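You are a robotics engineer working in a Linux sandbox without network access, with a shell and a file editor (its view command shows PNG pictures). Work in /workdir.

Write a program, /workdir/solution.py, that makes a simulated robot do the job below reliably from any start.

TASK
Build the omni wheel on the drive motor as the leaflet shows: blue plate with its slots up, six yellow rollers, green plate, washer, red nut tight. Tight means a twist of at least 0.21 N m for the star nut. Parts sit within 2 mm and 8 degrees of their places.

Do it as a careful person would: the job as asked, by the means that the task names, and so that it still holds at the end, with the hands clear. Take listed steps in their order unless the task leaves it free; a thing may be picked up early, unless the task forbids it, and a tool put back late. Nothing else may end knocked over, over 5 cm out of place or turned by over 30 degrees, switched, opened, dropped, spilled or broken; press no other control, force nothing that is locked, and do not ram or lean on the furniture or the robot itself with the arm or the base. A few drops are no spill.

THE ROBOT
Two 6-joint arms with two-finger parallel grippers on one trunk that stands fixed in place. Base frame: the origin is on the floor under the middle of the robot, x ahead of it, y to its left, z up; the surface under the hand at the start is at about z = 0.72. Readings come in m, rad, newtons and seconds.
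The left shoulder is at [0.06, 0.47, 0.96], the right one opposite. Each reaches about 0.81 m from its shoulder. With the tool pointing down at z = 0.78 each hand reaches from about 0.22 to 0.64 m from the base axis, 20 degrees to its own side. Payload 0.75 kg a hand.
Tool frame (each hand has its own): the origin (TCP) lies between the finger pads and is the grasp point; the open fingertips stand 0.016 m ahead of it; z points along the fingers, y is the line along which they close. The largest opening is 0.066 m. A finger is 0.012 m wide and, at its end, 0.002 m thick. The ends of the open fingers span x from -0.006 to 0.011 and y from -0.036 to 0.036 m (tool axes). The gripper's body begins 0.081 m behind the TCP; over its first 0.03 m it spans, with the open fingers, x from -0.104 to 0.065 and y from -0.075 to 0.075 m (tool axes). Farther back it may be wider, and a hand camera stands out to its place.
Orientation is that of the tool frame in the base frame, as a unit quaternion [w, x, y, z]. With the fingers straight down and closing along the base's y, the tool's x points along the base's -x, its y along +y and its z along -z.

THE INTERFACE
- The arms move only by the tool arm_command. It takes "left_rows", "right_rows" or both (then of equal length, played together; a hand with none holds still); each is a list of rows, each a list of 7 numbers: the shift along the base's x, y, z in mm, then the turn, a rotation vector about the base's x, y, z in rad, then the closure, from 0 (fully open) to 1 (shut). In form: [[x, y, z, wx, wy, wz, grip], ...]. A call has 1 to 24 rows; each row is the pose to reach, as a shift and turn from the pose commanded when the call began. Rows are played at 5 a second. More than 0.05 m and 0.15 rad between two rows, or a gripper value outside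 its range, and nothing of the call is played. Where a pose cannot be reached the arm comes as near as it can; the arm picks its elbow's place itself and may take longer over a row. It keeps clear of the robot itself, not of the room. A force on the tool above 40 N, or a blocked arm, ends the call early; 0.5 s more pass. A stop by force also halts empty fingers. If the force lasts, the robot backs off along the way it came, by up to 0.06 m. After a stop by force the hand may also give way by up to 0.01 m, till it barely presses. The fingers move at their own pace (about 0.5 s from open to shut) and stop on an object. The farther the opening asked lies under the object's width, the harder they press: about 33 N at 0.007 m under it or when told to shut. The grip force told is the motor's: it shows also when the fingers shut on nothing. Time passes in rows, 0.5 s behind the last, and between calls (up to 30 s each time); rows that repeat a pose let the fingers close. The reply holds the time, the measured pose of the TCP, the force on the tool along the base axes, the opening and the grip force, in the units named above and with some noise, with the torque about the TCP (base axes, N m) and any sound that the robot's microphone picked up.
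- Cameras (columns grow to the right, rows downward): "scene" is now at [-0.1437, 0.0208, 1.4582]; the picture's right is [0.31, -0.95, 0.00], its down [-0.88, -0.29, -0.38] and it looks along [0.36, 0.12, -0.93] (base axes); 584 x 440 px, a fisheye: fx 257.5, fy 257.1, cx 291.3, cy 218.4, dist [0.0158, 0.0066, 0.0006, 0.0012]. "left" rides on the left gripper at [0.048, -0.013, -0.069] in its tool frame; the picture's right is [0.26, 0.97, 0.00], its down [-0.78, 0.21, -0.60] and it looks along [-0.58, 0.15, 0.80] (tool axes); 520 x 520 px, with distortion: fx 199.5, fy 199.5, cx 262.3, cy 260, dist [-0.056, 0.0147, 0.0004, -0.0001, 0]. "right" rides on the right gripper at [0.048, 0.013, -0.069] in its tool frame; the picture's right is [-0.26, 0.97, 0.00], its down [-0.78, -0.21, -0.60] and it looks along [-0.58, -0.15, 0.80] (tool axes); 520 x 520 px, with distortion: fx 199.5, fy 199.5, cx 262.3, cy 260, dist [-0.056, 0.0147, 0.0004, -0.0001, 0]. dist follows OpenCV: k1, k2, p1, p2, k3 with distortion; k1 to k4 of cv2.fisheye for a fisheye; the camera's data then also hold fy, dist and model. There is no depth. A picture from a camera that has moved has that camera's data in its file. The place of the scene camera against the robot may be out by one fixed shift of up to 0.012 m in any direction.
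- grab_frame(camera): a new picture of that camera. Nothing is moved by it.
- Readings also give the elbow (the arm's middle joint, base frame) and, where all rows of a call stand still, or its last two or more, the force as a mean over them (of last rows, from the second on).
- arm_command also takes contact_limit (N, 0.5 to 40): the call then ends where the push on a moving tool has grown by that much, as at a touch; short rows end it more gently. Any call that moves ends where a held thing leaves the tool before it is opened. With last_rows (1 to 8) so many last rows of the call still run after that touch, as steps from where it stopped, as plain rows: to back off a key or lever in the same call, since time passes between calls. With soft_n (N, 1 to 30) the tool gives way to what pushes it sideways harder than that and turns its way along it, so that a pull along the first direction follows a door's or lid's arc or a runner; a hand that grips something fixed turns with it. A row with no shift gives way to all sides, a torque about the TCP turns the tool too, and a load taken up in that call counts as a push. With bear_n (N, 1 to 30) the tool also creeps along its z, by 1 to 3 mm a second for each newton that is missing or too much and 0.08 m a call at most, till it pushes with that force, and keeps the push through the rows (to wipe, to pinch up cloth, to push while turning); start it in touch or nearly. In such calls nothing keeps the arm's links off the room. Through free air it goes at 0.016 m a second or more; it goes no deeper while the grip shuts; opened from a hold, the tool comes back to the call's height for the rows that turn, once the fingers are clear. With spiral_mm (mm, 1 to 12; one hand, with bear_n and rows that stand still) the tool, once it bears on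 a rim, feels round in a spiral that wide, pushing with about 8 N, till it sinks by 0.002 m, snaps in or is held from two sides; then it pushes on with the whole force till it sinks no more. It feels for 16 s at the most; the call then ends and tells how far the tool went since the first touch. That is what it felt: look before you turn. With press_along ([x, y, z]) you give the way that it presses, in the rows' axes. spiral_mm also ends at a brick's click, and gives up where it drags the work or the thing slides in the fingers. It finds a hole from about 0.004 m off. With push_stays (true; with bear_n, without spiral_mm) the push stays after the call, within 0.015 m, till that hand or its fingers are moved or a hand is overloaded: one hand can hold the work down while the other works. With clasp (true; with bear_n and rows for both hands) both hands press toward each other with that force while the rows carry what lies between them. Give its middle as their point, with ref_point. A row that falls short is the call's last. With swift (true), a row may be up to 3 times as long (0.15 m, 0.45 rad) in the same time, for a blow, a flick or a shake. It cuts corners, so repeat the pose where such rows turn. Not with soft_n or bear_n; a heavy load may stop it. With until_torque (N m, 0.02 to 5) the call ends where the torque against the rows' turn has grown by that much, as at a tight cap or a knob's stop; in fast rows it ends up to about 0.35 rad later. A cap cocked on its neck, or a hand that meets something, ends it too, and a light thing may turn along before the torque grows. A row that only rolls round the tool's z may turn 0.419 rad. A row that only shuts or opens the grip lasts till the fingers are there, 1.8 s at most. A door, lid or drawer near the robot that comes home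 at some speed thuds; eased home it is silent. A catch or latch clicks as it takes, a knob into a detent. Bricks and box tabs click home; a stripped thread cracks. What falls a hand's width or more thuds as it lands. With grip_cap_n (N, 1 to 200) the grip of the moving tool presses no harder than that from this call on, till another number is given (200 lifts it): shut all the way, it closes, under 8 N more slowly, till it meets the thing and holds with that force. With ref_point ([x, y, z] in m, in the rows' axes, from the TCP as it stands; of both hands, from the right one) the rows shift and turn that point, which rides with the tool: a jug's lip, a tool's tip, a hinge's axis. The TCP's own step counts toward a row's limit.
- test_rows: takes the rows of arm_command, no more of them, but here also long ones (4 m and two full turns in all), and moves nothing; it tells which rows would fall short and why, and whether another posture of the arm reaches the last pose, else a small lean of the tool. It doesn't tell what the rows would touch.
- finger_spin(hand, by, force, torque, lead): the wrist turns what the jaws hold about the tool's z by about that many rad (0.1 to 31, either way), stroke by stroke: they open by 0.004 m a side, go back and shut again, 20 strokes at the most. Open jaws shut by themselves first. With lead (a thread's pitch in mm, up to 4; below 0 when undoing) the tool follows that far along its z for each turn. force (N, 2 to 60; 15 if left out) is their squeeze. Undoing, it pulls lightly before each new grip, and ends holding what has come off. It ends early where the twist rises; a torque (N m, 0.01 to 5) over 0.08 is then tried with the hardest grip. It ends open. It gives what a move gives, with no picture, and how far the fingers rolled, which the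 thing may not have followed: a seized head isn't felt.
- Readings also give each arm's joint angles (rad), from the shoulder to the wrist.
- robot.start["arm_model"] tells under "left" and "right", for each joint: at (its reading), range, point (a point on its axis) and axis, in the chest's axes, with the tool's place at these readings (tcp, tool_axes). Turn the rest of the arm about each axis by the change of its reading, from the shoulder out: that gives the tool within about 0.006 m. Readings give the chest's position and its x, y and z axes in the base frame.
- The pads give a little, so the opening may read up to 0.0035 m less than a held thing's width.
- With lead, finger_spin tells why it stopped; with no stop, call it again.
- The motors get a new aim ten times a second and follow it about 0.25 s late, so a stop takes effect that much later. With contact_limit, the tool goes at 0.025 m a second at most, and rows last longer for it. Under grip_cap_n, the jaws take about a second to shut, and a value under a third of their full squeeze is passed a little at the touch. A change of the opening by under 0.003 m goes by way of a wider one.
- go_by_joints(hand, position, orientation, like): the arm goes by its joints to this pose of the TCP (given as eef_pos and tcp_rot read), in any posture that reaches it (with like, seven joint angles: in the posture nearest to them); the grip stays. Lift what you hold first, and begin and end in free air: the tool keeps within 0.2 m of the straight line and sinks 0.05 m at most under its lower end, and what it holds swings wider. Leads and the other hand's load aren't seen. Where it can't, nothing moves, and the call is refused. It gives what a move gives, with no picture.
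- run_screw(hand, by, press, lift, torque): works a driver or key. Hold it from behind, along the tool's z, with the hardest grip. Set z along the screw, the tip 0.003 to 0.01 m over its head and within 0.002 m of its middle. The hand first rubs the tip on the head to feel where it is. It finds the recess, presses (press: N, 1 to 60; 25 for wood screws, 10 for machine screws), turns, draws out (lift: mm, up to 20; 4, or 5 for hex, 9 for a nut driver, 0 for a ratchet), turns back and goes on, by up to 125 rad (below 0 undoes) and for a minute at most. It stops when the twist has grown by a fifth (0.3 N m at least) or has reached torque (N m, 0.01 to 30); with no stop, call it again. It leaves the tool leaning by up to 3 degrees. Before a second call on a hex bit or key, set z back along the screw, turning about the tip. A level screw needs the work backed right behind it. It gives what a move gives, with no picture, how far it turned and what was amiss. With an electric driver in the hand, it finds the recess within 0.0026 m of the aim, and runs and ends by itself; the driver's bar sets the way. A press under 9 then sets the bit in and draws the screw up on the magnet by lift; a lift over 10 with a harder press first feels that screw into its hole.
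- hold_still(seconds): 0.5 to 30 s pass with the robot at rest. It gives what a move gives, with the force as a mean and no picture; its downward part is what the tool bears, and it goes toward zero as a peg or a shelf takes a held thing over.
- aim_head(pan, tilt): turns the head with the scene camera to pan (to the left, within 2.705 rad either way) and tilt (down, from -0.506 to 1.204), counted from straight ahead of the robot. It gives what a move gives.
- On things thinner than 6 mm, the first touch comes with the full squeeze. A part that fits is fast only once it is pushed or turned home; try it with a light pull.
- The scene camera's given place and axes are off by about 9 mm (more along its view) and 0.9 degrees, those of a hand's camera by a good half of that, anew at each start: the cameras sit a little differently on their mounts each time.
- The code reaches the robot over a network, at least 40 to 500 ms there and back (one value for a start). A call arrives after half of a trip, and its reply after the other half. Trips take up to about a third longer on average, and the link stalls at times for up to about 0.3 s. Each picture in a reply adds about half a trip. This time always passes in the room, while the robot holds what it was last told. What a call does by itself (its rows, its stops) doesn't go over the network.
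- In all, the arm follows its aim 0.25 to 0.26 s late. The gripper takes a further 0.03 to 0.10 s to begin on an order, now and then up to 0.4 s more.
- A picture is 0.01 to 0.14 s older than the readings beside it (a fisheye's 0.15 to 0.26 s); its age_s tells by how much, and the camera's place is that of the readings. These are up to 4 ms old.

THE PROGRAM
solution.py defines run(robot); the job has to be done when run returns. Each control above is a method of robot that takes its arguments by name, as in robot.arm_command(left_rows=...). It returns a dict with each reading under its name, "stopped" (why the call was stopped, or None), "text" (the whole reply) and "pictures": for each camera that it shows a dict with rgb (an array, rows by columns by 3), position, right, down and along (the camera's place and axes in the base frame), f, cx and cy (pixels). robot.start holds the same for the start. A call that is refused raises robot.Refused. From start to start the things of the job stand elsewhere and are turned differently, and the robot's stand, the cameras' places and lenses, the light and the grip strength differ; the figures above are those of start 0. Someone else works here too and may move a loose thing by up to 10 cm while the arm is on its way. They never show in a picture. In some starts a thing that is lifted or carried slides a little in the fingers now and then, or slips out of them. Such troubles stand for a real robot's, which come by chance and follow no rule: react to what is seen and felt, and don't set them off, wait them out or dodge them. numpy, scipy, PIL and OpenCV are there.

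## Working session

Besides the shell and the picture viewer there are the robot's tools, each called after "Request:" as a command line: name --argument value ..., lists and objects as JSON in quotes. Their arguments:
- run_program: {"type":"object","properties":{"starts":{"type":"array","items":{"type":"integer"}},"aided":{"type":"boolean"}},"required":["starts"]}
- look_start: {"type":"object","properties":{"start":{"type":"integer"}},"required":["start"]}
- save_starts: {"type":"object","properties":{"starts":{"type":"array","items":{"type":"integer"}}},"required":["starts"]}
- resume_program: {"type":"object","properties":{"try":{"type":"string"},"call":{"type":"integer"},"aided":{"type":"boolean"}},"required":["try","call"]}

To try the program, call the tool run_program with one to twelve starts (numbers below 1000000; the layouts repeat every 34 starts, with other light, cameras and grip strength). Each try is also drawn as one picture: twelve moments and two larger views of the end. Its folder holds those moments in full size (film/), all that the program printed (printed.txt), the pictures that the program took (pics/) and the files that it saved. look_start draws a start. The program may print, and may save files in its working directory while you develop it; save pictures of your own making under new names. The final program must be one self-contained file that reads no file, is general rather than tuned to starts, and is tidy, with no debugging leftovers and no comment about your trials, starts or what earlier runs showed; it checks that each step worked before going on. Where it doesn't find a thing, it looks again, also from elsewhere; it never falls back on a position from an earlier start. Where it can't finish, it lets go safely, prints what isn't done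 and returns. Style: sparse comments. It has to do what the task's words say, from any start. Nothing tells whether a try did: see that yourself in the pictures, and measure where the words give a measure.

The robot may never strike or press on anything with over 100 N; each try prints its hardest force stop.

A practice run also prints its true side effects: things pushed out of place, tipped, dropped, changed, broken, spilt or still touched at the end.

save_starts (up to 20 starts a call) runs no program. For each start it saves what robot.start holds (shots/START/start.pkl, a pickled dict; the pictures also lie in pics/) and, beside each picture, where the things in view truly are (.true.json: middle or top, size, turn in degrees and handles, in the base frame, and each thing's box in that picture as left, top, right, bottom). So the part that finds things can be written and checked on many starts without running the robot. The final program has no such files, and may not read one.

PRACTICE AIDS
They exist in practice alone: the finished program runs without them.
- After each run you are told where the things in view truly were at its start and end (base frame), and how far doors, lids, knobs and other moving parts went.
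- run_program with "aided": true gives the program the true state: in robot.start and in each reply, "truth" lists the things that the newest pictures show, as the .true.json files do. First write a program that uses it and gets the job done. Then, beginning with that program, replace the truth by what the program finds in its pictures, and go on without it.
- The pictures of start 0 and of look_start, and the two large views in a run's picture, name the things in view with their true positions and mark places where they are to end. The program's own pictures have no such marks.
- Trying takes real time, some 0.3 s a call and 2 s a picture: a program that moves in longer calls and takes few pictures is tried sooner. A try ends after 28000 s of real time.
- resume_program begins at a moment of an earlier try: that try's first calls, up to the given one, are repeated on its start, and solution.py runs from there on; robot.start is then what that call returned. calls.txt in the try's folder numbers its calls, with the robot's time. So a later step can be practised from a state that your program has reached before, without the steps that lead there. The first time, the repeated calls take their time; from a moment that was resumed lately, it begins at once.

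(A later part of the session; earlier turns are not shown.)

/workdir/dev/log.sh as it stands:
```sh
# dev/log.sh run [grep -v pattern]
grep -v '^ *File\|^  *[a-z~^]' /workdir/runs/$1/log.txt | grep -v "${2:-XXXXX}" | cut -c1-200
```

Request:
run_program --starts '[1,21,23,5,30,7,10,12,3,22,29,25]' --aided true

```text
start 1: the program ran to its end; ended at 1010 s after 393 calls; force stops 0; side effects: none; picture: runs/020_start1/film.png
truly, at the start (base frame, m): slotted plate middle [0.479, -0.117, 0.742], turned -75.0 degrees; wheel roller middle [0.561, 0.024, 0.733], turned -175.0 degrees; wheel roller middle [0.434, 0.333, 0.73], turned 33.0 degrees; wheel roller middle [0.625, -0.077, 0.73], turned -155.0 degrees; wheel roller middle [0.391, 0.048, 0.73], turned 55.0 degrees; wheel roller middle [0.323, 0.166, 0.73], turned -111.0 degrees; wheel roller middle [0.393, -0.07, 0.73], turned -128.0 degrees; cover plate middle [0.611, -0.207, 0.728], turned -79.0 degrees; thick washer middle [0.487, -0.202, 0.741], turned -85.0 degrees; star nut middle [0.388, -0.199, 0.732], turned 152.0 degrees; roller holder middle [0.405, 0.2, 0.726], turned -90.0 degrees; wheel leaflet middle [0.588, 0.308, 0.853], turned -93.0 degrees; plate holder middle [0.482, -0.147, 0.731], turned -85.0 degrees
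truly, at the end (base frame, m): slotted plate middle [0.5, 0.015, 0.805], turned -89.0 degrees; wheel roller middle [0.561, 0.024, 0.733], turned -175.0 degrees; wheel roller middle [0.471, 0.032, 0.807], turned 61.0 degrees; wheel roller middle [0.529, 0.033, 0.807], turned 121.0 degrees; wheel roller middle [0.501, -0.018, 0.807], turned -179.0 degrees; wheel roller middle [0.53, -0.001, 0.807], turned 61.0 degrees; wheel roller middle [0.471, -0.002, 0.807], turned 121.0 degrees; cover plate middle [0.611, -0.207, 0.728], turned -79.0 degrees; thick washer middle [0.488, -0.202, 0.741], turned -85.0 degrees; star nut middle [0.388, -0.199, 0.732], turned 152.0 degrees; plate holder middle [0.482, -0.148, 0.731], turned -85.0 degrees; roller holder middle [0.405, 0.2, 0.726], turned -90.0 degrees; wheel leaflet middle [0.588, 0.308, 0.853], turned -93.0 degrees
<run_path>._Stop: cap
real 1931 sim 1009 calls 393 troubles 9

start 21: the program ran to its end; ended at 312 s after 153 calls; force stops 8, the hardest at 56 N; side effects: ow roller6 on the floor; omni leaflet is still touched; picture: runs/020_start21/film.png
truly, at the start (base frame, m): slotted plate middle [0.439, -0.232, 0.742], turned -45.0 degrees; wheel roller middle [0.495, -0.01, 0.738], turned -161.0 degrees; wheel roller middle [0.291, -0.137, 0.73], turned 101.0 degrees; wheel roller middle [0.354, 0.313, 0.73], turned -89.0 degrees; wheel roller middle [0.395, 0.118, 0.739], turned -126.0 degrees; wheel roller middle [0.278, 0.107, 0.73], turned 147.0 degrees; wheel roller middle [0.297, 0.324, 0.73], turned -144.0 degrees; cover plate middle [0.357, 0.004, 0.728], turned 163.0 degrees; thick washer middle [0.488, -0.301, 0.741], turned -55.0 degrees; star nut middle [0.573,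 0.0, 0.732], turned 80.0 degrees; roller holder middle [0.355, 0.15, 0.726], turned -90.0 degrees; wheel leaflet middle [0.542, 0.253, 0.853], turned -92.0 degrees; plate holder middle [0.456, -0.256, 0.731], turned -55.0 degrees
truly, at the end (base frame, m): slotted plate middle [0.45, -0.035, 0.805], turned -92.0 degrees; wheel roller middle [0.495, -0.01, 0.738], turned -161.0 degrees; wheel roller middle [0.449, -0.069, 0.807], turned -2.0 degrees; wheel roller middle [0.179, 0.126, 0.056], turned 60.0 degrees; wheel roller middle [0.186, 0.077, 0.056], turned 124.0 degrees; cover plate middle [0.356, 0.004, 0.728], turned 163.0 degrees; star nut middle [0.328, -0.364, 0.732], turned 150.0 degrees; wheel leaflet middle [0.357, 0.24, 0.853], turned -52.0 degrees; roller holder middle [0.279, 0.107, 0.726], turned -53.0 degrees; plate holder middle [0.455, -0.257, 0.731], turned -55.0 degrees
<run_path>._Stop: cap
real 804 sim 312 calls 153 troubles 9

start 23: the program ran to its end; ended at 409 s after 231 calls; force stops 0; side effects: none; picture: runs/020_start23/film.png
truly, at the start (base frame, m): slotted plate middle [0.355, -0.111, 0.742], turned -65.0 degrees; wheel roller middle [0.571, 0.052, 0.73], turned 85.0 degrees; wheel roller middle [0.331, -0.013, 0.73], turned 72.0 degrees; wheel roller middle [0.252, 0.184, 0.73], turned 51.0 degrees; wheel roller middle [0.285, 0.128, 0.73], turned 104.0 degrees; wheel roller middle [0.566, 0.092, 0.73], turned 104.0 degrees; wheel roller middle [0.294, 0.041, 0.73], turned 90.0 degrees; cover plate middle [0.503, -0.076, 0.728], turned -139.0 degrees; thick washer middle [0.377, -0.193, 0.741], turned -75.0 degrees; star nut middle [0.352, 0.083, 0.732], turned -4.0 degrees; roller holder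 middle [0.355, 0.25, 0.726], turned -90.0 degrees; plate holder middle [0.363, -0.14, 0.731], turned -75.0 degrees; wheel leaflet middle [0.531, 0.362, 0.853], turned -87.0 degrees
truly, at the end (base frame, m): slotted plate middle [0.333, 0.399, 0.725], turned -135.0 degrees; wheel roller middle [0.252, 0.184, 0.73], turned 51.0 degrees; wheel roller middle [0.285, 0.128, 0.73], turned 104.0 degrees; cover plate middle [0.503, -0.076, 0.728], turned -139.0 degrees; thick washer middle [0.377, -0.193, 0.741], turned -75.0 degrees; star nut middle [0.352, 0.083, 0.732], turned -4.0 degrees; roller holder middle [0.355, 0.25, 0.726], turned -90.0 degrees; wheel leaflet middle [0.531, 0.362, 0.853], turned -87.0 degrees; plate holder middle [0.363, -0.14, 0.731], turned -75.0 degrees
<run_path>._Stop: cap
real 944 sim 409 calls 231 troubles 9

start 5: the program ran to its end; ended at 1681 s after 1000 calls; force stops 0; side effects: none; picture: runs/020_start5/film.png
truly, at the start (base frame, m): slotted plate middle [0.426, -0.153, 0.742], turned -101.0 degrees; wheel roller middle [0.419, -0.011, 0.73], turned -112.0 degrees; wheel roller middle [0.352, 0.008, 0.73], turned 110.0 degrees; wheel roller middle [0.382, 0.328, 0.73], turned -121.0 degrees; wheel roller middle [0.321, 0.193, 0.73], turned 63.0 degrees; wheel roller middle [0.353, 0.069, 0.73], turned -79.0 degrees; wheel roller middle [0.405, 0.044, 0.73], turned 77.0 degrees; cover plate middle [0.597, -0.193, 0.728], turned 73.0 degrees; thick washer middle [0.395, -0.232, 0.741], turned -111.0 degrees; star nut middle [0.602, -0.02, 0.732], turned -172.0 degrees; roller holder middle [0.405, 0.2, 0.726], turned -90.0 degrees; plate holder middle [0.415, -0.18, 0.731], turned -111.0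 degrees; wheel leaflet middle [0.591, 0.308, 0.853], turned -89.0 degrees
truly, at the end (base frame, m): slotted plate middle [0.5, 0.015, 0.805], turned -149.0 degrees; wheel roller middle [0.53, 0.033, 0.807], turned -58.0 degrees; wheel roller middle [0.471, -0.002, 0.807], turned -59.0 degrees; wheel roller middle [0.5, -0.019, 0.807], turned -179.0 degrees; wheel roller middle [0.471, 0.031, 0.807], turned 62.0 degrees; wheel roller middle [0.499, 0.049, 0.807], turned -179.0 degrees; cover plate middle [0.5, 0.015, 0.818], turned 91.0 degrees; thick washer middle [0.5, 0.015, 0.828], turned 23.0 degrees; star nut middle [0.5, 0.015, 0.843], turned -101.0 degrees; wheel leaflet middle [0.591, 0.308, 0.853], turned -89.0 degrees; roller holder middle [0.405, 0.2, 0.726], turned -90.0 degrees; plate holder middle [0.417, -0.18, 0.731], turned -113.0 degrees
tight True
real 3147 sim 1680 calls 1000 troubles 2

start 30: the program ran to its end; ended at 725 s after 352 calls; force stops 0; side effects: none; picture: runs/020_start30/film.png
truly, at the start (base frame, m): slotted plate middle [0.42, -0.031, 0.742], turned -97.0 degrees; wheel roller middle [0.347, 0.51, 0.73], turned -61.0 degrees; wheel roller middle [0.333, 0.193, 0.73], turned -40.0 degrees; wheel roller middle [0.293, 0.041, 0.73], turned -171.0 degrees; wheel roller middle [0.553, 0.135, 0.73], turned 37.0 degrees; wheel roller middle [0.296, 0.137, 0.73], turned 155.0 degrees; wheel roller middle [0.474, 0.06, 0.73], turned -23.0 degrees; cover plate middle [0.593, -0.003, 0.728], turned 51.0 degrees; thick washer middle [0.396, -0.113, 0.741], turned -107.0 degrees; star nut middle [0.58, -0.128, 0.732], turned -144.0 degrees; plate holder middle [0.412, -0.06, 0.731], turned -107.0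 degrees; roller holder middle [0.355, 0.35, 0.726], turned -90.0 degrees
truly, at the end (base frame, m): slotted plate middle [0.45, 0.165, 0.805], turned -29.0 degrees; cover plate middle [0.593, -0.003, 0.728], turned 51.0 degrees; thick washer middle [0.396, -0.112, 0.741], turned -106.0 degrees; star nut middle [0.58, -0.128, 0.732], turned -144.0 degrees; wheel leaflet middle [0.535, 0.454, 0.853], turned -90.0 degrees; roller holder middle [0.355, 0.35, 0.726], turned -90.0 degrees
<run_path>.Hopeless: no roller is to be seen
real 1545 sim 725 calls 352 troubles 2

start 7: the program ran to its end; ended at 1259 s after 698 calls; force stops 0; side effects: none; picture: runs/020_start7/film.png
truly, at the start (base frame, m): slotted plate middle [0.35, -0.165, 0.742], turned -85.0 degrees; wheel roller middle [0.313, 0.287, 0.73], turned 0.0 degrees; wheel roller middle [0.361, 0.325, 0.73], turned -92.0 degrees; wheel roller middle [0.585, -0.022, 0.73], turned 13.0 degrees; wheel roller middle [0.291, 0.04, 0.73], turned 99.0 degrees; wheel roller middle [0.532, -0.148, 0.73], turned -66.0 degrees; cover plate middle [0.501, -0.385, 0.728], turned 63.0 degrees; thick washer middle [0.343, -0.249, 0.741], turned -95.0 degrees; star nut middle [0.311, -0.338, 0.732], turned -5.0 degrees; roller holder middle [0.355, 0.15, 0.726], turned -90.0 degrees; plate holder middle [0.347, -0.194, 0.731], turned -95.0 degrees; wheel leaflet middle [0.541, 0.255, 0.853], turned -90.0 degrees
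truly, at the end (base frame, m): slotted plate middle [0.45, -0.035, 0.805], turned 28.0 degrees; wheel roller middle [0.451, -0.001, 0.807], turned 178.0 degrees; wheel roller middle [0.421, -0.018, 0.807], turned 59.0 degrees; wheel roller middle [0.478, -0.053, 0.807], turned -122.0 degrees; wheel roller middle [0.481, -0.019, 0.807], turned -62.0 degrees; cover plate middle [0.45, -0.035, 0.818], turned -152.0 degrees; thick washer middle [0.45, -0.035, 0.828], turned 142.0 degrees; star nut middle [0.45, -0.035, 0.843], turned 168.0 degrees; wheel leaflet middle [0.541, 0.255, 0.853], turned -90.0 degrees; plate holder middle [0.346, -0.193, 0.731], turned -96.0 degrees; roller holder middle [0.355, 0.15, 0.726], turned -90.0 degrees
tight True
real 2406 sim 1259 calls 698 troubles 0

start 10: the program ran to its end; ended at 1095 s after 670 calls; force stops 0; side effects: none; picture: runs/020_start10/film.png
truly, at the start (base frame, m): slotted plate middle [0.404, -0.184, 0.742], turned -67.0 degrees; wheel roller middle [0.31, 0.026, 0.73], turned 84.0 degrees; wheel roller middle [0.374, -0.053, 0.731], turned -154.0 degrees; wheel roller middle [0.377, 0.125, 0.739], turned -152.0 degrees; wheel roller middle [0.365, 0.307, 0.73], turned -124.0 degrees; wheel roller middle [0.295, 0.209, 0.73], turned 84.0 degrees; wheel roller middle [0.364, -0.014, 0.73], turned -172.0 degrees; cover plate middle [0.561, -0.302, 0.728], turned -148.0 degrees; thick washer middle [0.424, -0.266, 0.741], turned -77.0 degrees; star nut middle [0.584, -0.187, 0.732], turned -79.0 degrees; roller holder middle [0.383, 0.14, 0.726], turned -91.0 degrees; plate holder middle [0.411, -0.213, 0.731], turned -77.0 degrees; wheel leaflet middle [0.541, 0.255, 0.853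], turned -90.0 degrees
truly, at the end (base frame, m): slotted plate middle [0.45, -0.035, 0.805], turned 32.0 degrees; wheel roller middle [0.421, -0.054, 0.807], turned 122.0 degrees; wheel roller middle [0.48, -0.051, 0.807], turned -117.0 degrees; wheel roller middle [0.449, -0.001, 0.807], turned 3.0 degrees; wheel roller middle [0.42, -0.02, 0.807], turned 62.0 degrees; wheel roller middle [0.452, -0.069, 0.807], turned 2.0 degrees; wheel roller middle [0.479, -0.017, 0.807], turned 122.0 degrees; cover plate middle [0.45, -0.035, 0.818], turned -28.0 degrees; thick washer middle [0.45, -0.035, 0.828], turned -120.0 degrees; star nut middle [0.45, -0.035, 0.843], turned -19.0 degrees; wheel leaflet middle [0.541, 0.255, 0.853], turned -90.0 degrees; plate holder middle [0.41, -0.215, 0.731], turned -76.0 degrees; roller holder middle [0.383, 0.14, 0.726], turned -91.0 degrees
tight True
real 2257 sim 1095 calls 670 troubles 1

start 12: the program ran to its end; ended at 851 s after 434 calls; force stops 0; side effects: none; picture: runs/020_start12/film.png
truly, at the start (base frame, m): slotted plate middle [0.397, -0.195, 0.742], turned -94.0 degrees; wheel roller middle [0.297, -0.099, 0.73], turned 68.0 degrees; wheel roller middle [0.322, -0.042, 0.73], turned 173.0 degrees; wheel roller middle [0.503, -0.121, 0.73], turned -148.0 degrees; wheel roller middle [0.314, 0.007, 0.73], turned -102.0 degrees; wheel roller middle [0.377, 0.033, 0.73], turned 103.0 degrees; wheel roller middle [0.354, 0.289, 0.73], turned -110.0 degrees; cover plate middle [0.562, -0.333, 0.728], turned 90.0 degrees; thick washer middle [0.376, -0.277, 0.741], turned -104.0 degrees; star nut middle [0.48, -0.379, 0.732], turned 87.0 degrees; roller holder middle [0.355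, 0.15, 0.726], turned -90.0 degrees; plate holder middle [0.389, -0.224, 0.731], turned -104.0 degrees; wheel leaflet middle [0.523, 0.24, 0.853], turned -93.0 degrees
truly, at the end (base frame, m): slotted plate middle [0.45, -0.035, 0.805], turned -31.0 degrees; cover plate middle [0.562, -0.333, 0.728], turned 90.0 degrees; thick washer middle [0.376, -0.277, 0.741], turned -104.0 degrees; star nut middle [0.48, -0.379, 0.732], turned 87.0 degrees; wheel leaflet middle [0.523, 0.24, 0.853], turned -93.0 degrees; roller holder middle [0.355, 0.15, 0.726], turned -90.0 degrees; plate holder middle [0.389, -0.224, 0.731], turned -104.0 degrees
<run_path>.Hopeless: no roller is to be seen
real 1761 sim 851 calls 434 troubles 6

start 3: the program ran to its end; ended at 1414 s after 710 calls; force stops 0; side effects: none; picture: runs/020_start3/film.png
truly, at the start (base frame, m): slotted plate middle [0.39, 0.073, 0.742], turned -92.0 degrees; wheel roller middle [0.291, 0.371, 0.73], turned 54.0 degrees; wheel roller middle [0.368, 0.335, 0.73], turned -64.0 degrees; wheel roller middle [0.348, 0.264, 0.73], turned 40.0 degrees; wheel roller middle [0.312, 0.207, 0.73], turned 126.0 degrees; cover plate middle [0.561, 0.138, 0.728], turned -68.0 degrees; thick washer middle [0.373, -0.01, 0.741], turned -102.0 degrees; star nut middle [0.365, 0.187, 0.732], turned 157.0 degrees; plate holder middle [0.384, 0.044, 0.731], turned -102.0 degrees; wheel leaflet middle [0.535, 0.558, 0.853], turned -92.0 degrees; roller holder middle [0.355, 0.45, 0.726], turned -90.0 degrees
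truly, at the end (base frame, m): slotted plate middle [0.45, 0.265, 0.805], turned -31.0 degrees; wheel roller middle [0.451, 0.299, 0.807], turned 179.0 degrees; wheel roller middle [0.42, 0.248, 0.807], turned -61.0 degrees; wheel roller middle [0.449, 0.231, 0.807], turned 179.0 degrees; wheel roller middle [0.422, 0.282, 0.807], turned 59.0 degrees; wheel roller middle [0.48, 0.281, 0.807], turned -61.0 degrees; wheel roller middle [0.48, 0.247, 0.807], turned 60.0 degrees; cover plate middle [0.45, 0.265, 0.818], turned 29.0 degrees; thick washer middle [0.451, 0.265, 0.828], turned -12.0 degrees; star nut middle [0.45, 0.265, 0.843], turned 143.0 degrees; roller holder middle [0.355, 0.45, 0.726], turned -90.0 degrees; wheel leaflet middle [0.535, 0.558, 0.853], turned -92.0 degrees
tight True
real 2700 sim 1414 calls 710 troubles 0

start 22: the program ran to its end; ended at 1245 s after 717 calls; force stops 0; side effects: none; picture: runs/020_start22/film.png
truly, at the start (base frame, m): slotted plate middle [0.378, -0.104, 0.742], turned -74.0 degrees; wheel roller middle [0.304, 0.411, 0.73], turned -128.0 degrees; wheel roller middle [0.342, 0.095, 0.73], turned -69.0 degrees; wheel roller middle [0.403, 0.141, 0.73], turned 48.0 degrees; wheel roller middle [0.28, 0.066, 0.73], turned 102.0 degrees; wheel roller middle [0.29, 0.246, 0.73], turned 143.0 degrees; wheel roller middle [0.421, 0.193, 0.73], turned 93.0 degrees; cover plate middle [0.527, -0.063, 0.728], turned -58.0 degrees; thick washer middle [0.386, -0.189, 0.741], turned -84.0 degrees; star nut middle [0.357, 0.019, 0.732], turned 0.0 degrees; plate holder middle [0.381, -0.134, 0.731], turned -84.0 degrees; roller holder middle [0.355, 0.25, 0.726], turned -90.0 degrees;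 wheel leaflet middle [0.546, 0.353, 0.853], turned -91.0 degrees
truly, at the end (base frame, m): slotted plate middle [0.45, 0.065, 0.805], turned -151.0 degrees; wheel roller middle [0.42, 0.049, 0.807], turned 119.0 degrees; wheel roller middle [0.421, 0.083, 0.807], turned 58.0 degrees; wheel roller middle [0.449, 0.031, 0.807], turned -2.0 degrees; wheel roller middle [0.48, 0.081, 0.807], turned 118.0 degrees; wheel roller middle [0.45, 0.099, 0.807], turned -1.0 degrees; cover plate middle [0.45, 0.065, 0.818], turned -31.0 degrees; thick washer middle [0.45, 0.065, 0.828], turned -162.0 degrees; star nut middle [0.45, 0.065, 0.843], turned -95.0 degrees; wheel leaflet middle [0.546, 0.353, 0.853], turned -91.0 degrees; roller holder middle [0.355, 0.25, 0.726], turned -90.0 degrees
tight True
real 2420 sim 1245 calls 717 troubles 4

start 29: the program ran to its end; ended at 1366 s after 843 calls; force stops 0; side effects: none; picture: runs/020_start29/film.png
truly, at the start (base frame, m): slotted plate middle [0.395, -0.204, 0.742], turned -76.0 degrees; wheel roller middle [0.36, -0.002, 0.73], turned 56.0 degrees; wheel roller middle [0.351, -0.055, 0.73], turned 116.0 degrees; wheel roller middle [0.34, 0.281, 0.73], turned 8.0 degrees; wheel roller middle [0.378, -0.104, 0.731], turned -74.0 degrees; wheel roller middle [0.325, -0.115, 0.73], turned -155.0 degrees; wheel roller middle [0.411, 0.222, 0.731], turned 42.0 degrees; cover plate middle [0.551, -0.227, 0.728], turned -93.0 degrees; thick washer middle [0.401, -0.289, 0.741], turned -86.0 degrees; star nut middle [0.348, -0.421, 0.732], turned -164.0 degrees; roller holder middle [0.362, 0.121, 0.726], turned -89.0 degrees; wheel leaflet middle [0.541, 0.205, 0.853], turned -89.0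 degrees; plate holder middle [0.397, -0.234, 0.731], turned -86.0 degrees
truly, at the end (base frame, m): slotted plate middle [0.45, -0.085, 0.805], turned -30.0 degrees; wheel roller middle [0.48, -0.068, 0.807], turned 120.0 degrees; wheel roller middle [0.45, -0.118, 0.807], turned 0.0 degrees; wheel roller middle [0.421, -0.068, 0.807], turned -120.0 degrees; wheel roller middle [0.421, -0.101, 0.807], turned -60.0 degrees; wheel roller middle [0.479, -0.102, 0.807], turned 60.0 degrees; wheel roller middle [0.45, -0.051, 0.807], turned 0.0 degrees; cover plate middle [0.45, -0.085, 0.818], turned -90.0 degrees; thick washer middle [0.45, -0.084, 0.828], turned 68.0 degrees; star nut middle [0.45, -0.085, 0.843], turned 44.0 degrees; plate holder middle [0.395, -0.236, 0.731], turned -86.0 degrees; folded orange t-shirt middle [0.199, 0.813, 0.772], turned -90.0 degrees; wheel leaflet middle [0.541, 0.205, 0.853], turned -89.0 degrees; folded orange t-shirt middle [0.2, 0.808, 0.751], turned -89.0 degrees; folded orange t-shirt middle [0.2, 0.814, 0.73], turned -91.0 degrees
tight True
real 2672 sim 1366 calls 843 troubles 1

start 25: the program ran to its end; ended at 1647 s after 860 calls; force stops 0; side effects: none; picture: runs/020_start25/film.png
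truly, at the start (base frame, m): slotted plate middle [0.436, -0.161, 0.742], turned -95.0 degrees; wheel roller middle [0.333, 0.282, 0.73], turned 101.0 degrees; wheel roller middle [0.295, -0.19, 0.73], turned -179.0 degrees; wheel roller middle [0.29, 0.141, 0.73], turned -67.0 degrees; wheel roller middle [0.381, 0.319, 0.73], turned 168.0 degrees; wheel roller middle [0.325, -0.02, 0.73], turned 60.0 degrees; wheel roller middle [0.489, -0.061, 0.738], turned 52.0 degrees; cover plate middle [0.356, -0.349, 0.728], turned -129.0 degrees; thick washer middle [0.414, -0.243, 0.741], turned -105.0 degrees; star nut middle [0.572, -0.184, 0.732], turned -20.0 degrees; plate holder middle [0.428, -0.19, 0.731], turned -105.0 degrees; roller holder middle [0.355, 0.15, 0.726], turned -90.0 degrees; wheel leaflet middle [0.541, 0.246, 0.853], turned -88.0 degrees
truly, at the end (base frame, m): slotted plate middle [0.45, -0.035, 0.805], turned -90.0 degrees; wheel roller middle [0.48, -0.052, 0.807], turned -120.0 degrees; wheel roller middle [0.421, -0.052, 0.807], turned 120.0 degrees; wheel roller middle [0.421, -0.018, 0.807], turned 60.0 degrees; wheel roller middle [0.45, -0.001, 0.807], turned 0.0 degrees; wheel roller middle [0.45, -0.069, 0.807], turned 180.0 degrees; wheel roller middle [0.479, -0.018, 0.807], turned -60.0 degrees; cover plate middle [0.45, -0.035, 0.818], turned 90.0 degrees; thick washer middle [0.449, -0.035, 0.828], turned 7.0 degrees; star nut middle [0.45, -0.035, 0.843], turned -78.0 degrees; wheel leaflet middle [0.541, 0.246, 0.853], turned -88.0 degrees; plate holder middle [0.428, -0.19, 0.731], turned -105.0 degrees; roller holder middle [0.355, 0.15, 0.726], turned -90.0 degrees
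tight True
real 2987 sim 1647 calls 860 troubles 2
```

```bash
cd /workdir && cat tmp/allplan.txt | grep "!\|HOPE\|Error" | cut -c1-250; sh dev/log.sh 020_start21 "fit#\|slide\|checkpoint\|seen\|gate\|choose\|landed\|held\|spotted" | awk '$1>=20' | cut -c1-170 | grep -v follow | head -50
```

```text
1 [0.5   0.015] <r inf/inf> bR4 rR0 rL0 rL0 rL0 rR4 [7,3] rR0 [[61.0, 9.0, 13.0, -175], [111.0, -222.0, 0.0, -79]] !the roller is out of reach HOPELESS lost 20
21 [ 0.45  -0.035] <r 24/inf> <n 7/inf> nR13* !there is no clear way <r 24/inf> <n 10/inf> nR10* [5,1] <r 24/inf> rR2* [4,0] bR3 rR0 rR0 rL0 rL0 rL0 rL0 gR14 wR2 nR0 S1.8 right 3 -24 132 80
  23    71 shadow nut@[586.4, 2.9, 731.3] yaw 17.4 tilt 0.2 | err [13.4, 2.9, -0.7] yaw -2.6 tilt 0 9.2 inf
  23    71 shadow roller@[506.9, -4.1, 737.2] yaw 17.2 tilt 0.1 | err [11.9, 5.9, -0.8] yaw -1.8 tilt 0 inf inf
  23    71 plan right nut@[586.4, 2.9, 731.3] yaw 17.4 tilt 0.2 | err [13.4, 2.9, -0.7] yaw -2.6 tilt 0 13 aside
  33    88 closed 0.0302 31.8
  35    90 stopover 4.8106718788921174 1 [ 0.3344 -0.3581  0.72  ]
  44   104 down -1.2316162943476483
  48   109 shadow roller@[507.2, -4.8, 738.3] yaw 17.7 tilt 0.1 | err [12.2, 5.2, 0.3] yaw -1.3 tilt 0 inf inf
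  50   117 plan right blue plate@[449.7, -227.3, 740.4] yaw 13.4 tilt 0.3 | err [10.7, 4.7, -1.6] yaw -1.6 tilt 0 3 0
  61   135 closed 0.0445 32.3
  78   156 wiggle 22.669331393507353
  79   161 wiggled 14.856550102533838
  81   164 down 0.14666912603100712
  85   168 sits [-0.0, -0.4, -0.2, -0.5, -0.1, -0.5] blue plate@[462.6, -30.3, 804.6] yaw -32.3 tilt 0.5 | err [12.6, 4.7, -0.4] yaw -2.3 tilt 0
  88   176 plan left roller@[488.7, 476.3, 735.8] yaw 50.4 tilt 0.0 | err [134.7, 163.3, 5.8] yaw -40.6 tilt 0 0 0
  92   191 trouble the roller is no longer where it was
  99   207 plan right roller@[302.1, -130.2, 727.6] yaw -78.7 tilt 0.1 | err [11.1, 6.8, -2.4] yaw 0.3 tilt 0 0 5
 109   227 closed 0.0207 31.1
 121   244 down -0.9635713679025937
 125   248 sits [0.1, 0.3, -0.1, -0.3, -0.1, -0.5] roller@[460.7, -63.7, 805.9] yaw 176.4 tilt 0.5 | err [11.7, 5.3, -1.1] yaw -1.6 tilt 15
 125   248 plan right roller@[296.8, 103.8, 728.1] yaw -30.1 tilt 0.1 | err [-24.2, -2.2, -11.9] yaw 51.9 tilt 54 0 4
 129   262 trouble the roller is no longer where it was
 133   272 STOPPED stopped in row 9 (left hand): the force on the tool passed its limit at 44 N (the readings are from after the stop); the commanded pose is now the meas
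 135   274 STOPPED stopped in row 5 (left hand): the force on the tool passed its limit at 45 N (the readings are from after the stop); the commanded pose is now the meas
 135   274 plan left roller@[410.7, 122.4, 742.4] yaw 59.8 tilt 0.2 | err [89.7, 16.4, 2.4] yaw -38.2 tilt 54 0 0
 138   282 STOPPED stopped in row 7 (left hand): the force on the tool passed its limit at 40 N (the readings are from after the stop); the commanded pose is now the meas
 138   282 trouble stopped in row 7 (left hand): the force on the tool passed its limit at 40 N (the readings are from after the stop); the commanded pose is now the meas
 139   283 plan left roller@[299.8, 323.2, 730.8] yaw 39.5 tilt 0.0 | err [-21.2, 217.2, -9.2] yaw -58.5 tilt 54 0 0
 141   288 STOPPED stopped in row 4 (left hand): the force on the tool passed its limit at 56 N (the readings are from after the stop); the commanded pose is now the meas
 141   288 trouble stopped in row 4 (left hand): the force on the tool passed its limit at 56 N (the readings are from after the stop); the commanded pose is now the meas
 142   289 plan left roller@[299.8, 323.2, 730.8] yaw 39.5 tilt 0.0 | err [-21.2, 217.2, -9.2] yaw -58.5 tilt 54 0 0
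 144   294 STOPPED stopped in row 4 (left hand): the force on the tool passed its limit at 46 N (the readings are from after the stop); the commanded pose is now the meas
 144   294 trouble stopped in row 4 (left hand): the force on the tool passed its limit at 46 N (the readings are from after the stop); the commanded pose is now the meas
 145   295 plan left roller@[299.8, 323.2, 730.8] yaw 39.5 tilt 0.0 | err [-21.2, 217.2, -9.2] yaw -58.5 tilt 54 0 0
 147   300 STOPPED stopped in row 4 (left hand): the force on the tool passed its limit at 55 N (the readings are from after the stop); the commanded pose is now the meas
 147   300 trouble stopped in row 4 (left hand): the force on the tool passed its limit at 55 N (the readings are from after the stop); the commanded pose is now the meas
 148   301 plan left roller@[358.0, 316.5, 731.3] yaw -86.0 tilt 0.0 | err [37.0, 210.5, -8.7] yaw -4.0 tilt 54 0 0
 150   306 STOPPED stopped in row 5 (left hand): the force on the tool passed its limit at 48 N (the readings are from after the stop); the commanded pose is now the meas
 150   306 trouble stopped in row 5 (left hand): the force on the tool passed its limit at 48 N (the readings are from after the stop); the commanded pose is now the meas
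 151   308 plan left roller@[299.8, 323.2, 730.8] yaw 39.5 tilt 0.0 | err [-21.2, 217.2, -9.2] yaw -58.5 tilt 54 0 0
 153   312 STOPPED stopped in row 5 (left hand): the force on the tool passed its limit at 47 N (the readings are from after the stop); the commanded pose is now the meas
 153   312 trouble stopped in row 5 (left hand): the force on the tool passed its limit at 47 N (the readings are from after the stop); the commanded pose is now the meas
 153   312 Traceback (most recent call last):
<run_path>._Stop: cap
```

View /workdir/runs/020_start21/film.png

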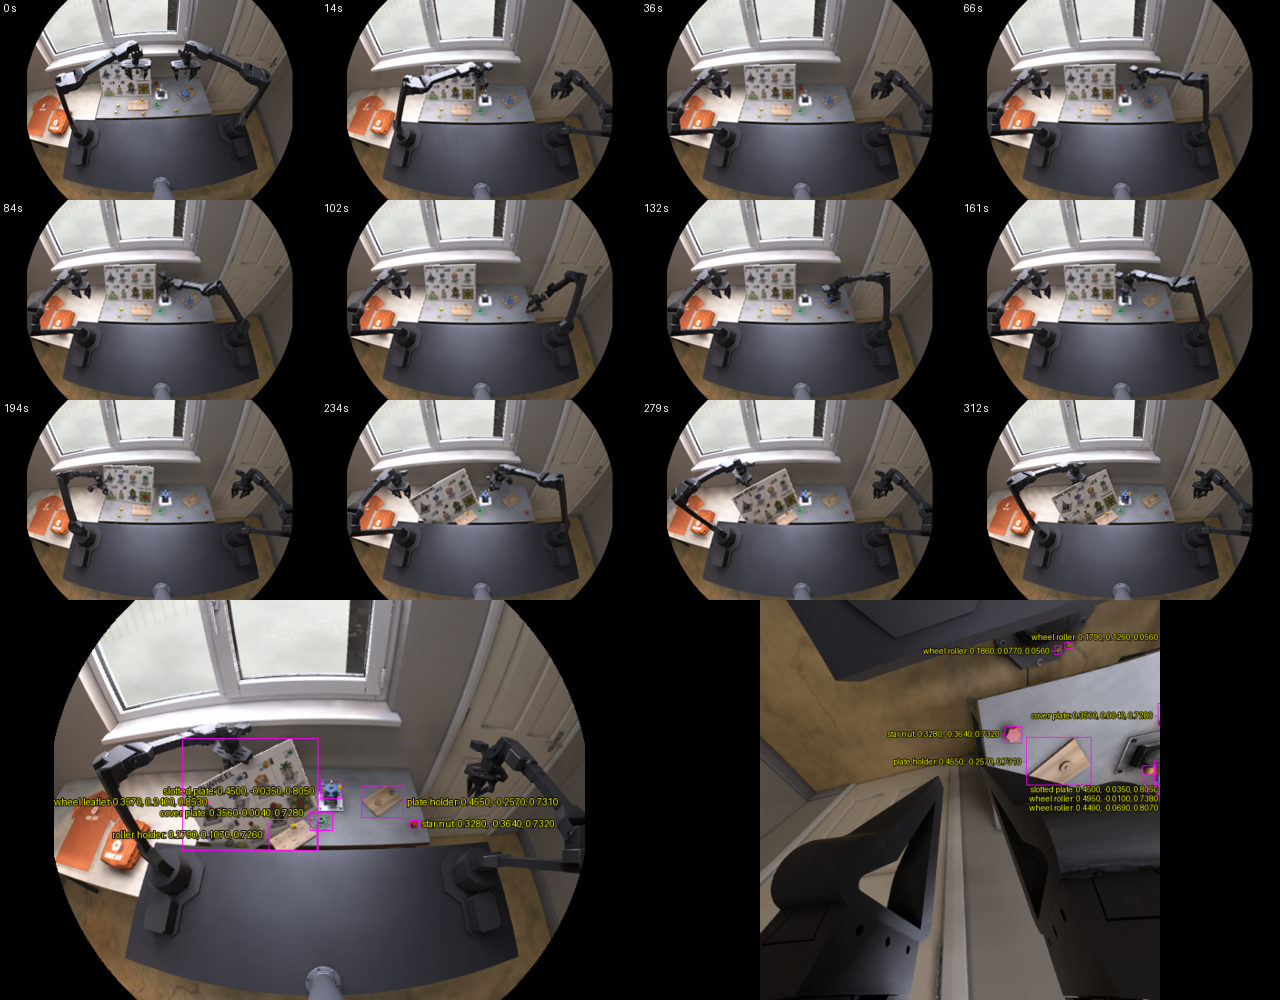

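```bash
cd /workdir && for s in 1 21 23 5 30 7 10 12 3 22 29 25; do grep " motor motor" runs/020_start$s/log.txt | sed "s/^/$s /" | cut -c1-150 | sed 's/motor motor//; s/tilt [0-9.]*//'; done; sh dev/log.sh 020_start21 "checkpoint\|gate\|choose\|landed\|held" | awk '$1>=85 && $1<=95' | cut -c1-170
```

```text
1   21    70 @[499.9, 16.3, 718.8] yaw 1.0  leaflet [0.5881 0.3077] -3.1047254868564256 2
21   19    54 @[457.2, -32.5, 718.8] yaw -4.3  leaflet [0.5836 0.2522] -7.8914506545970395 2
23   19    56 @[449.6, 61.6, 718.6] yaw 1.6  leaflet [0.5234 0.368 ] 4.727058476092278 2
5   19    58 @[496.1, 18.1, 719.0] yaw -0.0  leaflet [0.5933 0.322 ] 0.6705507560563377 2
30   19    52 @[450.3, 164.0, 718.9] yaw 0.7  leaflet [0.5339 0.454 ] 0.19843177585601196 2
7   19    58 @[448.9, -36.9, 718.7] yaw 0.1  leaflet [0.5423 0.2562] -0.13583179194684358 2
10   19    56 @[448.2, -34.6, 718.8] yaw -0.9  leaflet [0.5428 0.249 ] -1.8783261428239426 2
12   19    55 @[446.4, -33.7, 719.6] yaw 1.6  leaflet [0.5123 0.2367] -2.7059509416359657 2
3   20    56 @[451.0, 264.8, 719.8] yaw 0.6  leaflet [0.536  0.5607] -1.565567235630701 2
22   21    64 @[450.8, 63.0, 718.9] yaw -1.1  leaflet [0.5571 0.3494] -2.7358122380825263 2
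29   19    57 @[448.2, -88.7, 718.1] yaw 0.2  leaflet [0.538  0.1977] -0.24748400287796 2
25   19    62 @[444.1, -33.9, 719.1] yaw 5.1  leaflet [0.511  0.2557] 7.512651948917035 2
  85      fit#47 blue plate pic 85 share 0.88 n 159 odd 1 blur 1.9 d [0.0, -0.6, -0.8, 0.2, -0.6, -0.0]
  85   168 sits [-0.0, -0.4, -0.2, -0.5, -0.1, -0.5] blue plate@[462.6, -30.3, 804.6] yaw -32.3 tilt 0.5 | err [12.6, 4.7, -0.4] yaw -2.3 tilt 0
  86   173   follow r err [-2.2, -0.5, 6.7, -0.1, -0.6, -0.1] half [3.9, 15.0, 6.2, 2.0, 2.3, 5.9] bend 2.02
  87   176   follow l err [-2.3, -1.3, -3.9, -0.0, -0.1, 0.0] half [3.7, 5.5, 8.9, 1.5, 2.2, 3.5] bend 1.94
  88      fit#48 roller pic 88 share 1.00 n 28 odd 0 blur 4.2 d [0.2, -2.3, 3.8, -0.8, -3.9, 4.1]
  88   176 spotted roller@[300.0, 323.4, 730.7] yaw 39.5 tilt 0.0 | err [3.0, -0.6, 0.7] yaw 3.5 tilt 0
  88      fit#49 roller pic 88 share 1.00 n 21 odd 0 blur 3.7 d [0.4, -1.0, 4.2, 0.7, 2.2, -3.3]
  88   176 spotted roller@[358.0, 316.6, 731.2] yaw -86.0 tilt 0.0 | err [4.0, 3.6, 1.2] yaw 3.0 tilt 0
  88      fit#50 roller pic 88 share 0.84 n 23 odd 2 blur 2.7 d [-10.2, -4.2, 8.2, 1.5, 9.1, -11.1]
  88   176 spotted roller@[296.7, 104.0, 728.1] yaw -30.2 tilt 0.1 | err [18.7, -3.0, -1.9] yaw 2.8 tilt 0
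  88      fit#51 roller pic 88 share 0.66 n 11 odd 0 blur 2.5 d [-2.6, -0.4, -2.5, 0.0, 3.4, -4.4]
  88   176 spotted roller@[488.7, 476.3, 735.8] yaw 50.4 tilt 0.0 | err [134.7, 163.3, 5.8] yaw -40.6 tilt 0
  88   176 plan left roller@[488.7, 476.3, 735.8] yaw 50.4 tilt 0.0 | err [134.7, 163.3, 5.8] yaw -40.6 tilt 0 0 0
  91   191   follow l err [0.8, 5.0, 3.6, 0.0, -0.4, 0.3] half [2.2, 3.5, 10.7, 1.8, 3.0, 4.0] bend 1.57
  92      fit#52 roller pic 92 share 0.00 n 0 odd 0 blur 14.9 d [0.0, 0.0, 0.0, 0.0, 0.0, -0.0]
  92      fit#53 roller pic 92 share 0.01 n 0 odd 2 blur 16.0 d [10.8, 10.5, -3.9, 0.1, 0.4, 0.1]
  92   191 trouble the roller is no longer where it was
  95   200   follow l err [-2.6, 3.1, -6.5, 0.1, 1.0, 0.8] half [3.1, 4.0, 10.6, 2.8, 3.0, 4.1] bend 1.70
```

```bash
cd /workdir && sh dev/log.sh 020_start23 "fit#\|slide\|checkpoint\|seen\|gate\|choose\|landed\|held\|spotted\|follow" | awk '$1>=20' | cut -c1-150 | head -48
```

```text
  24    83 shadow roller@[569.3, 83.2, 729.9] yaw -85.1 tilt 0.3 | err [3.3, -8.8, -0.1] yaw -9.1 tilt 0 inf inf
  24    83 shadow roller@[571.8, 39.9, 724.6] yaw 73.9 tilt 0.1 | err [0.8, -12.1, -5.4] yaw -11.1 tilt 11 inf inf
  28    98 plan right blue plate@[346.6, -115.0, 740.2] yaw -3.0 tilt 0.3 | err [-8.4, -4.0, -1.8] yaw 2.0 tilt 0 5 0
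  38   118 closed 0.0448 28.5
  58   148 stopover 5.757263141094208 2 [ 0.4968 -0.2467  0.7288]
  68   162 down -1.155739701175107
  72   166 trouble the blue plate has to be gripped anew
  73   168 plan right blue plate@[498.3, -246.4, 722.9] yaw 110.2 tilt 1.1 | err [-7.7, -3.4, -2.1] yaw 1.2 tilt 0 2 0
  91   202 closed 0.0447 28.6
  93   204 stopover 5.390559143569872 1 [ 0.5083 -0.2224  0.7288]
 102   215 down 0.8354198889838349
 106   220 trouble the blue plate has to be gripped anew
 107   221 plan right blue plate@[507.1, -223.5, 723.1] yaw 109.5 tilt 0.4 | err [-8.9, -2.5, -1.9] yaw 2.5 tilt 0 5 0
 110   226 trouble the blue plate can't be gripped that way
 111   228 trouble the blue plate is out of reach
 115   234 plan right blue plate@[508.2, -221.3, 725.2] yaw -10.9 tilt 0.1 | err [-7.8, -0.3, 0.2] yaw 2.1 tilt 0 6 0
 125   249 closed 0.0446 27.7
 127   251 stopover 5.984461089594378 2 [ 0.4933 -0.2505  0.7288]
 136   262 down 0.32015247275529735
 140   266 trouble the blue plate has to be gripped anew
 141   268 plan right blue plate@[492.7, -251.3, 724.8] yaw -9.0 tilt 0.7 | err [-8.3, -1.3, -0.2] yaw 1.0 tilt 0 5 0
 150   278 closed 0.0445 27.5
 178   329 plan left blue plate@[436.9, 61.2, 826.6] yaw -11.4 tilt 9.3 | err [-11.1, -2.8, -1.4] yaw -6.4 tilt 11 0 0
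 189   347 closed 0.0446 28.3
 204   372 stopover 3.942432279974614 0 [0.327  0.3999 0.7288]
 215   389 down 0.5685220976011651
 219   393 trouble the blue plate has to be gripped anew
 220   394 plan left blue plate@[327.0, 400.1, 724.7] yaw -139.0 tilt 1.7 | err [-6.0, 2.1, -0.3] yaw -5.0 tilt 0 0 0
 230   406 closed 0.0446 28.6
 231   409 Traceback (most recent call last):
<run_path>._Stop: cap
```

```bash
cd /workdir && for s in 30 12; do sh dev/log.sh 020_start$s "fit#\|slide\|checkpoint\|seen\|gate\|choose\|landed\|held\|follow\|closed\|down" | awk '$1>=20' | cut -c1-140 | sed 's/ tilt [0-9.]*//g' | tail -32; echo; done
```

```text
  89   190 trouble the roller is no longer where it was
  97   205 spotted nut@[585.2, -124.4, 727.6] yaw -23.3 | err [5.2, 3.6, -4.4] yaw 0.7
  97   205 plan left roller@[297.1, 41.0, 720.1] yaw 10.1 | err [4.1, 0.0, -9.9] yaw 1.1 0 4
 126   248 sits [0.1, -0.3, -1.5, 0.5, 0.5, -0.7] roller@[452.0, 133.8, 803.0] yaw 0.5 | err [2.0, 2.8, -4.0] yaw -0.5
 126   248 plan left roller@[333.9, 197.1, 727.4] yaw -40.2 | err [0.9, 4.1, -2.6] yaw -0.2 0 0
 165   310 sits [0.6, -0.3, -1.0, -0.2, -0.0, -0.3] roller@[480.4, 185.1, 803.7] yaw -59.9 | err [0.4, 3.1, -3.3] yaw 1.1
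 165   310 plan left roller@[297.0, 140.1, 727.5] yaw -24.3 | err [1.0, 3.1, -2.5] yaw 0.7 0 2
 199   368 sits [-0.0, -0.2, -0.5, -0.3, -0.5, 1.8] roller@[421.0, 152.4, 804.1] yaw 120.1 | err [1.0, 3.4, -2.9] yaw 2.1
 199   368 plan left roller@[365.1, 43.9, 727.7] yaw -179.5 | err [2.1, 2.9, -2.3] yaw 1.5 0 0
 225   408 sits [-1.8, -0.3, -0.4, 0.0, -0.5, 1.5] roller@[449.9, 201.4, 803.6] yaw -179.3 | err [0.9, 2.4, -3.4] yaw -0.3
 225   408 plan left roller@[476.3, 63.3, 726.4] yaw -20.4 | err [2.3, 3.3, -3.6] yaw 2.6 0 0
 251   456 sits [-0.2, -0.4, -0.2, 0.3, -0.3, -0.4] roller@[421.4, 184.2, 804.3] yaw -119.3 | err [1.4, 3.2, -2.7] yaw 1.7
 253   462 leads {'blue plate': 0, 'roller': 1, 'green plate': 1, 'nut': 1}
 255   465 spotted roller@[375.2, 604.2, 723.6] yaw 60.7 | err [-2.8, 2.2, -7.4] yaw -0.3
 255   465 plan left roller@[375.2, 604.2, 723.6] yaw 60.7 | err [-2.8, 2.2, -7.4] yaw -0.3 0 0
 283   511 sits [-2.2, 1.5, -2.9, -1.5, 1.4, 10.8] roller@[479.0, 153.8, 801.1] yaw -107.8 | err [-1.0, 4.8, -5.9] yaw 11.2
 285   516 sits [-2.2, 1.4, -2.8, -1.6, 1.6, 11.0] roller@[478.9, 153.7, 801.4] yaw -107.6 | err [-1.1, 4.7, -5.6] yaw 11.4
 287   524 sits [-0.2, -0.8, -1.3, -3.4, 2.1, 0.1] roller@[480.6, 151.8, 802.6] yaw -118.4 | err [0.6, 2.8, -4.4] yaw 0.6
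 289   530 sits [-0.3, -0.5, -0.3, 0.2, -1.1, -0.6] roller@[420.8, 184.5, 805.0] yaw -119.0 | err [0.8, 2.5, -2.0] yaw -1.0
 289   530 sits [-1.3, 2.1, -2.9, 0.5, 1.5, -82.7] roller@[450.6, 136.9, 801.8] yaw -81.2 | err [0.6, 4.9, -5.2] yaw -82.2
 289   530 sits [-2.5, 0.8, -1.9, -3.7, 5.4, 4.4] roller@[478.3, 153.4, 802.2] yaw -113.8 | err [-1.7, 4.4, -4.8] yaw 5.2
 289   530 sits [-1.6, -2.6, -2.6, -2.1, -2.0, -11.9] roller@[478.4, 184.0, 801.5] yaw -70.3 | err [-0.6, 2.0, -5.5] yaw -11.3 tilt
 289   530 sits [-0.3, -0.6, 0.8, -0.3, -1.3, -0.5] roller@[449.7, 202.1, 805.5] yaw -178.9 | err [-0.3, 2.1, -1.5] yaw -0.9
 289   530 sits [0.2, -0.3, -0.8, 0.5, 0.2, -0.9] roller@[422.2, 150.7, 804.4] yaw 120.7 | err [1.2, 2.7, -2.6] yaw -0.3
 291   540 sits [-0.2, -0.2, -1.0, 0.8, -5.0, 1.8] roller@[451.5, 134.7, 803.4] yaw -176.6 | err [1.5, 2.7, -3.6] yaw 2.4
 291   540 sits [-0.4, -0.6, -0.8, -2.8, 4.7, 0.4] roller@[480.2, 152.1, 803.2] yaw -117.8 | err [0.2, 3.1, -3.8] yaw 1.2
 293   548 sits [-1.8, -2.7, -2.8, -3.2, -1.4, -11.8] roller@[478.0, 183.8, 801.6] yaw -70.5 | err [-1.0, 1.8, -5.4] yaw -11.5 tilt
 293   548 rollers 1 1
 293   548 trouble a roller has left its slots
 302   585 leads {'blue plate': 0, 'roller': 0, 'green plate': 1, 'nut': 1}
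 303   585 leads {'blue plate': 0, 'roller': 0, 'green plate': 1, 'nut': 1}
 352   725 Traceback (most recent call last):

 143   264 plan left roller@[369.8, 33.9, 728.5] yaw -77.0 | err [-7.2, 0.9, -1.5] yaw 0.0 0 2
 183   330 sits [-0.4, -0.5, -0.1, 0.2, -0.8, -0.8] roller@[413.7, -19.5, 804.7] yaw 61.5 | err [-6.3, 0.5, -2.3] yaw -0.5
 183   330 plan right roller@[315.6, -43.3, 730.2] yaw -4.9 | err [-6.4, -1.3, 0.2] yaw 2.1 0 0
 223   398 sits [0.1, 0.9, -0.2, 0.0, 0.2, 5.3] roller@[474.2, -17.9, 805.4] yaw 123.1 | err [-5.8, 1.1, -1.6] yaw 6.1
 223   398 plan right roller@[290.7, -99.1, 728.2] yaw 66.7 | err [-130.3, -82.1, -78.8] yaw 9.7 0 0
 247   442 wiggle 4.841565053096963
 248   447 wiggled 0.5674388879111092
 252   452 sits [-0.1, 0.3, -0.1, 0.3, 0.1, -1.0] roller@[445.6, -0.4, 806.1] yaw 177.3 | err [-5.4, 0.6, -0.9] yaw -0.7
 252   452 plan right roller@[498.6, -120.0, 726.2] yaw 31.2 | err [-4.4, 1.0, -3.8] yaw -0.8 0 1
 276   491 trouble the arm doesn't come to its aim
 277   493 plan right roller@[496.5, -113.1, 761.3] yaw -25.1 | err [-4.5, 3.9, -3.7] yaw -18.1 0 1
 280   503 trouble the roller is no longer where it was
 285   514 spotted roller@[501.4, -114.6, 727.6] yaw -37.2 | err [-4.6, 1.4, -3.4] yaw -2.2
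 285   514 plan right roller@[501.4, -114.6, 727.6] yaw -37.2 | err [-4.6, 1.4, -3.4] yaw -2.2 0 1
 312   556 sits [0.6, 0.5, -0.2, -0.2, -0.2, -1.0] roller@[444.7, -68.4, 805.9] yaw 179.0 | err [-5.3, 0.6, -1.1] yaw -1.0
 312   556 plan right roller@[307.7, 3.9, 731.1] yaw 78.7 | err [-6.3, -3.1, 1.1] yaw 0.7 0 0
 345   608 sits [0.2, -0.1, 0.3, 0.4, -0.5, -0.7] roller@[414.4, -51.6, 806.0] yaw 119.0 | err [-6.6, 0.4, -1.0] yaw -0.0
 347   614 sits [0.2, 0.3, -1.4, -0.2, -0.6, -0.4] roller@[444.0, -68.7, 804.3] yaw 179.2 | err [-6.0, 0.3, -2.7] yaw 0.2
 347   614 sits [0.4, -0.0, -0.2, 0.5, 0.1, 3.0] roller@[473.8, -18.2, 805.6] yaw 122.6 | err [-6.2, 0.8, -1.4] yaw 3.6
 347   614 sits [0.9, -0.0, 0.2, 3.3, -3.0, -6.3] roller@[415.5, -17.8, 805.7] yaw 53.3 | err [-5.5, 0.2, -1.3] yaw -5.7
 347   614 sits [0.5, 0.2, 0.0, 0.2, -0.7, -2.3] roller@[444.7, -0.7, 805.7] yaw 177.3 | err [-6.3, 0.3, -1.3] yaw -1.7
 347   614 sits [0.4, 0.2, -0.1, 0.4, -0.5, -0.5] roller@[414.9, -51.6, 805.5] yaw 119.2 | err [-6.1, 0.4, -1.5] yaw 0.2
 349   623 sits [-1.7, 1.9, -3.7, 1.1, 0.5, 3.3] roller@[471.6, -50.2, 802.2] yaw -117.5 | err [-8.4, 1.8, -4.8] yaw 3.5
 351   630 rollers 1 1
 351   630 trouble a roller has left its slots
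 356   650 spotted roller@[468.4, -49.3, 808.1] yaw 71.0 | err [-11.6, 2.7, 1.1] yaw 12.0
 356   650 sits [-5.4, 3.4, 1.4, 10.7, -7.1, 11.6] roller@[468.4, -49.3, 808.1] yaw 71.0 | err [-11.6, 2.7, 1.1] yaw 12.0
 356   650 plan right roller@[468.4, -49.3, 808.1] yaw 71.0 | err [-11.6, 2.7, 1.1] yaw 12.0 0 0
 360   673 trouble the roller is no longer where it was
 380   736 leads {'blue plate': 0, 'roller': 0, 'green plate': 1, 'nut': 1}
 381   736 leads {'blue plate': 0, 'roller': 0, 'green plate': 1, 'nut': 1}
 434   851 Traceback (most recent call last):
```

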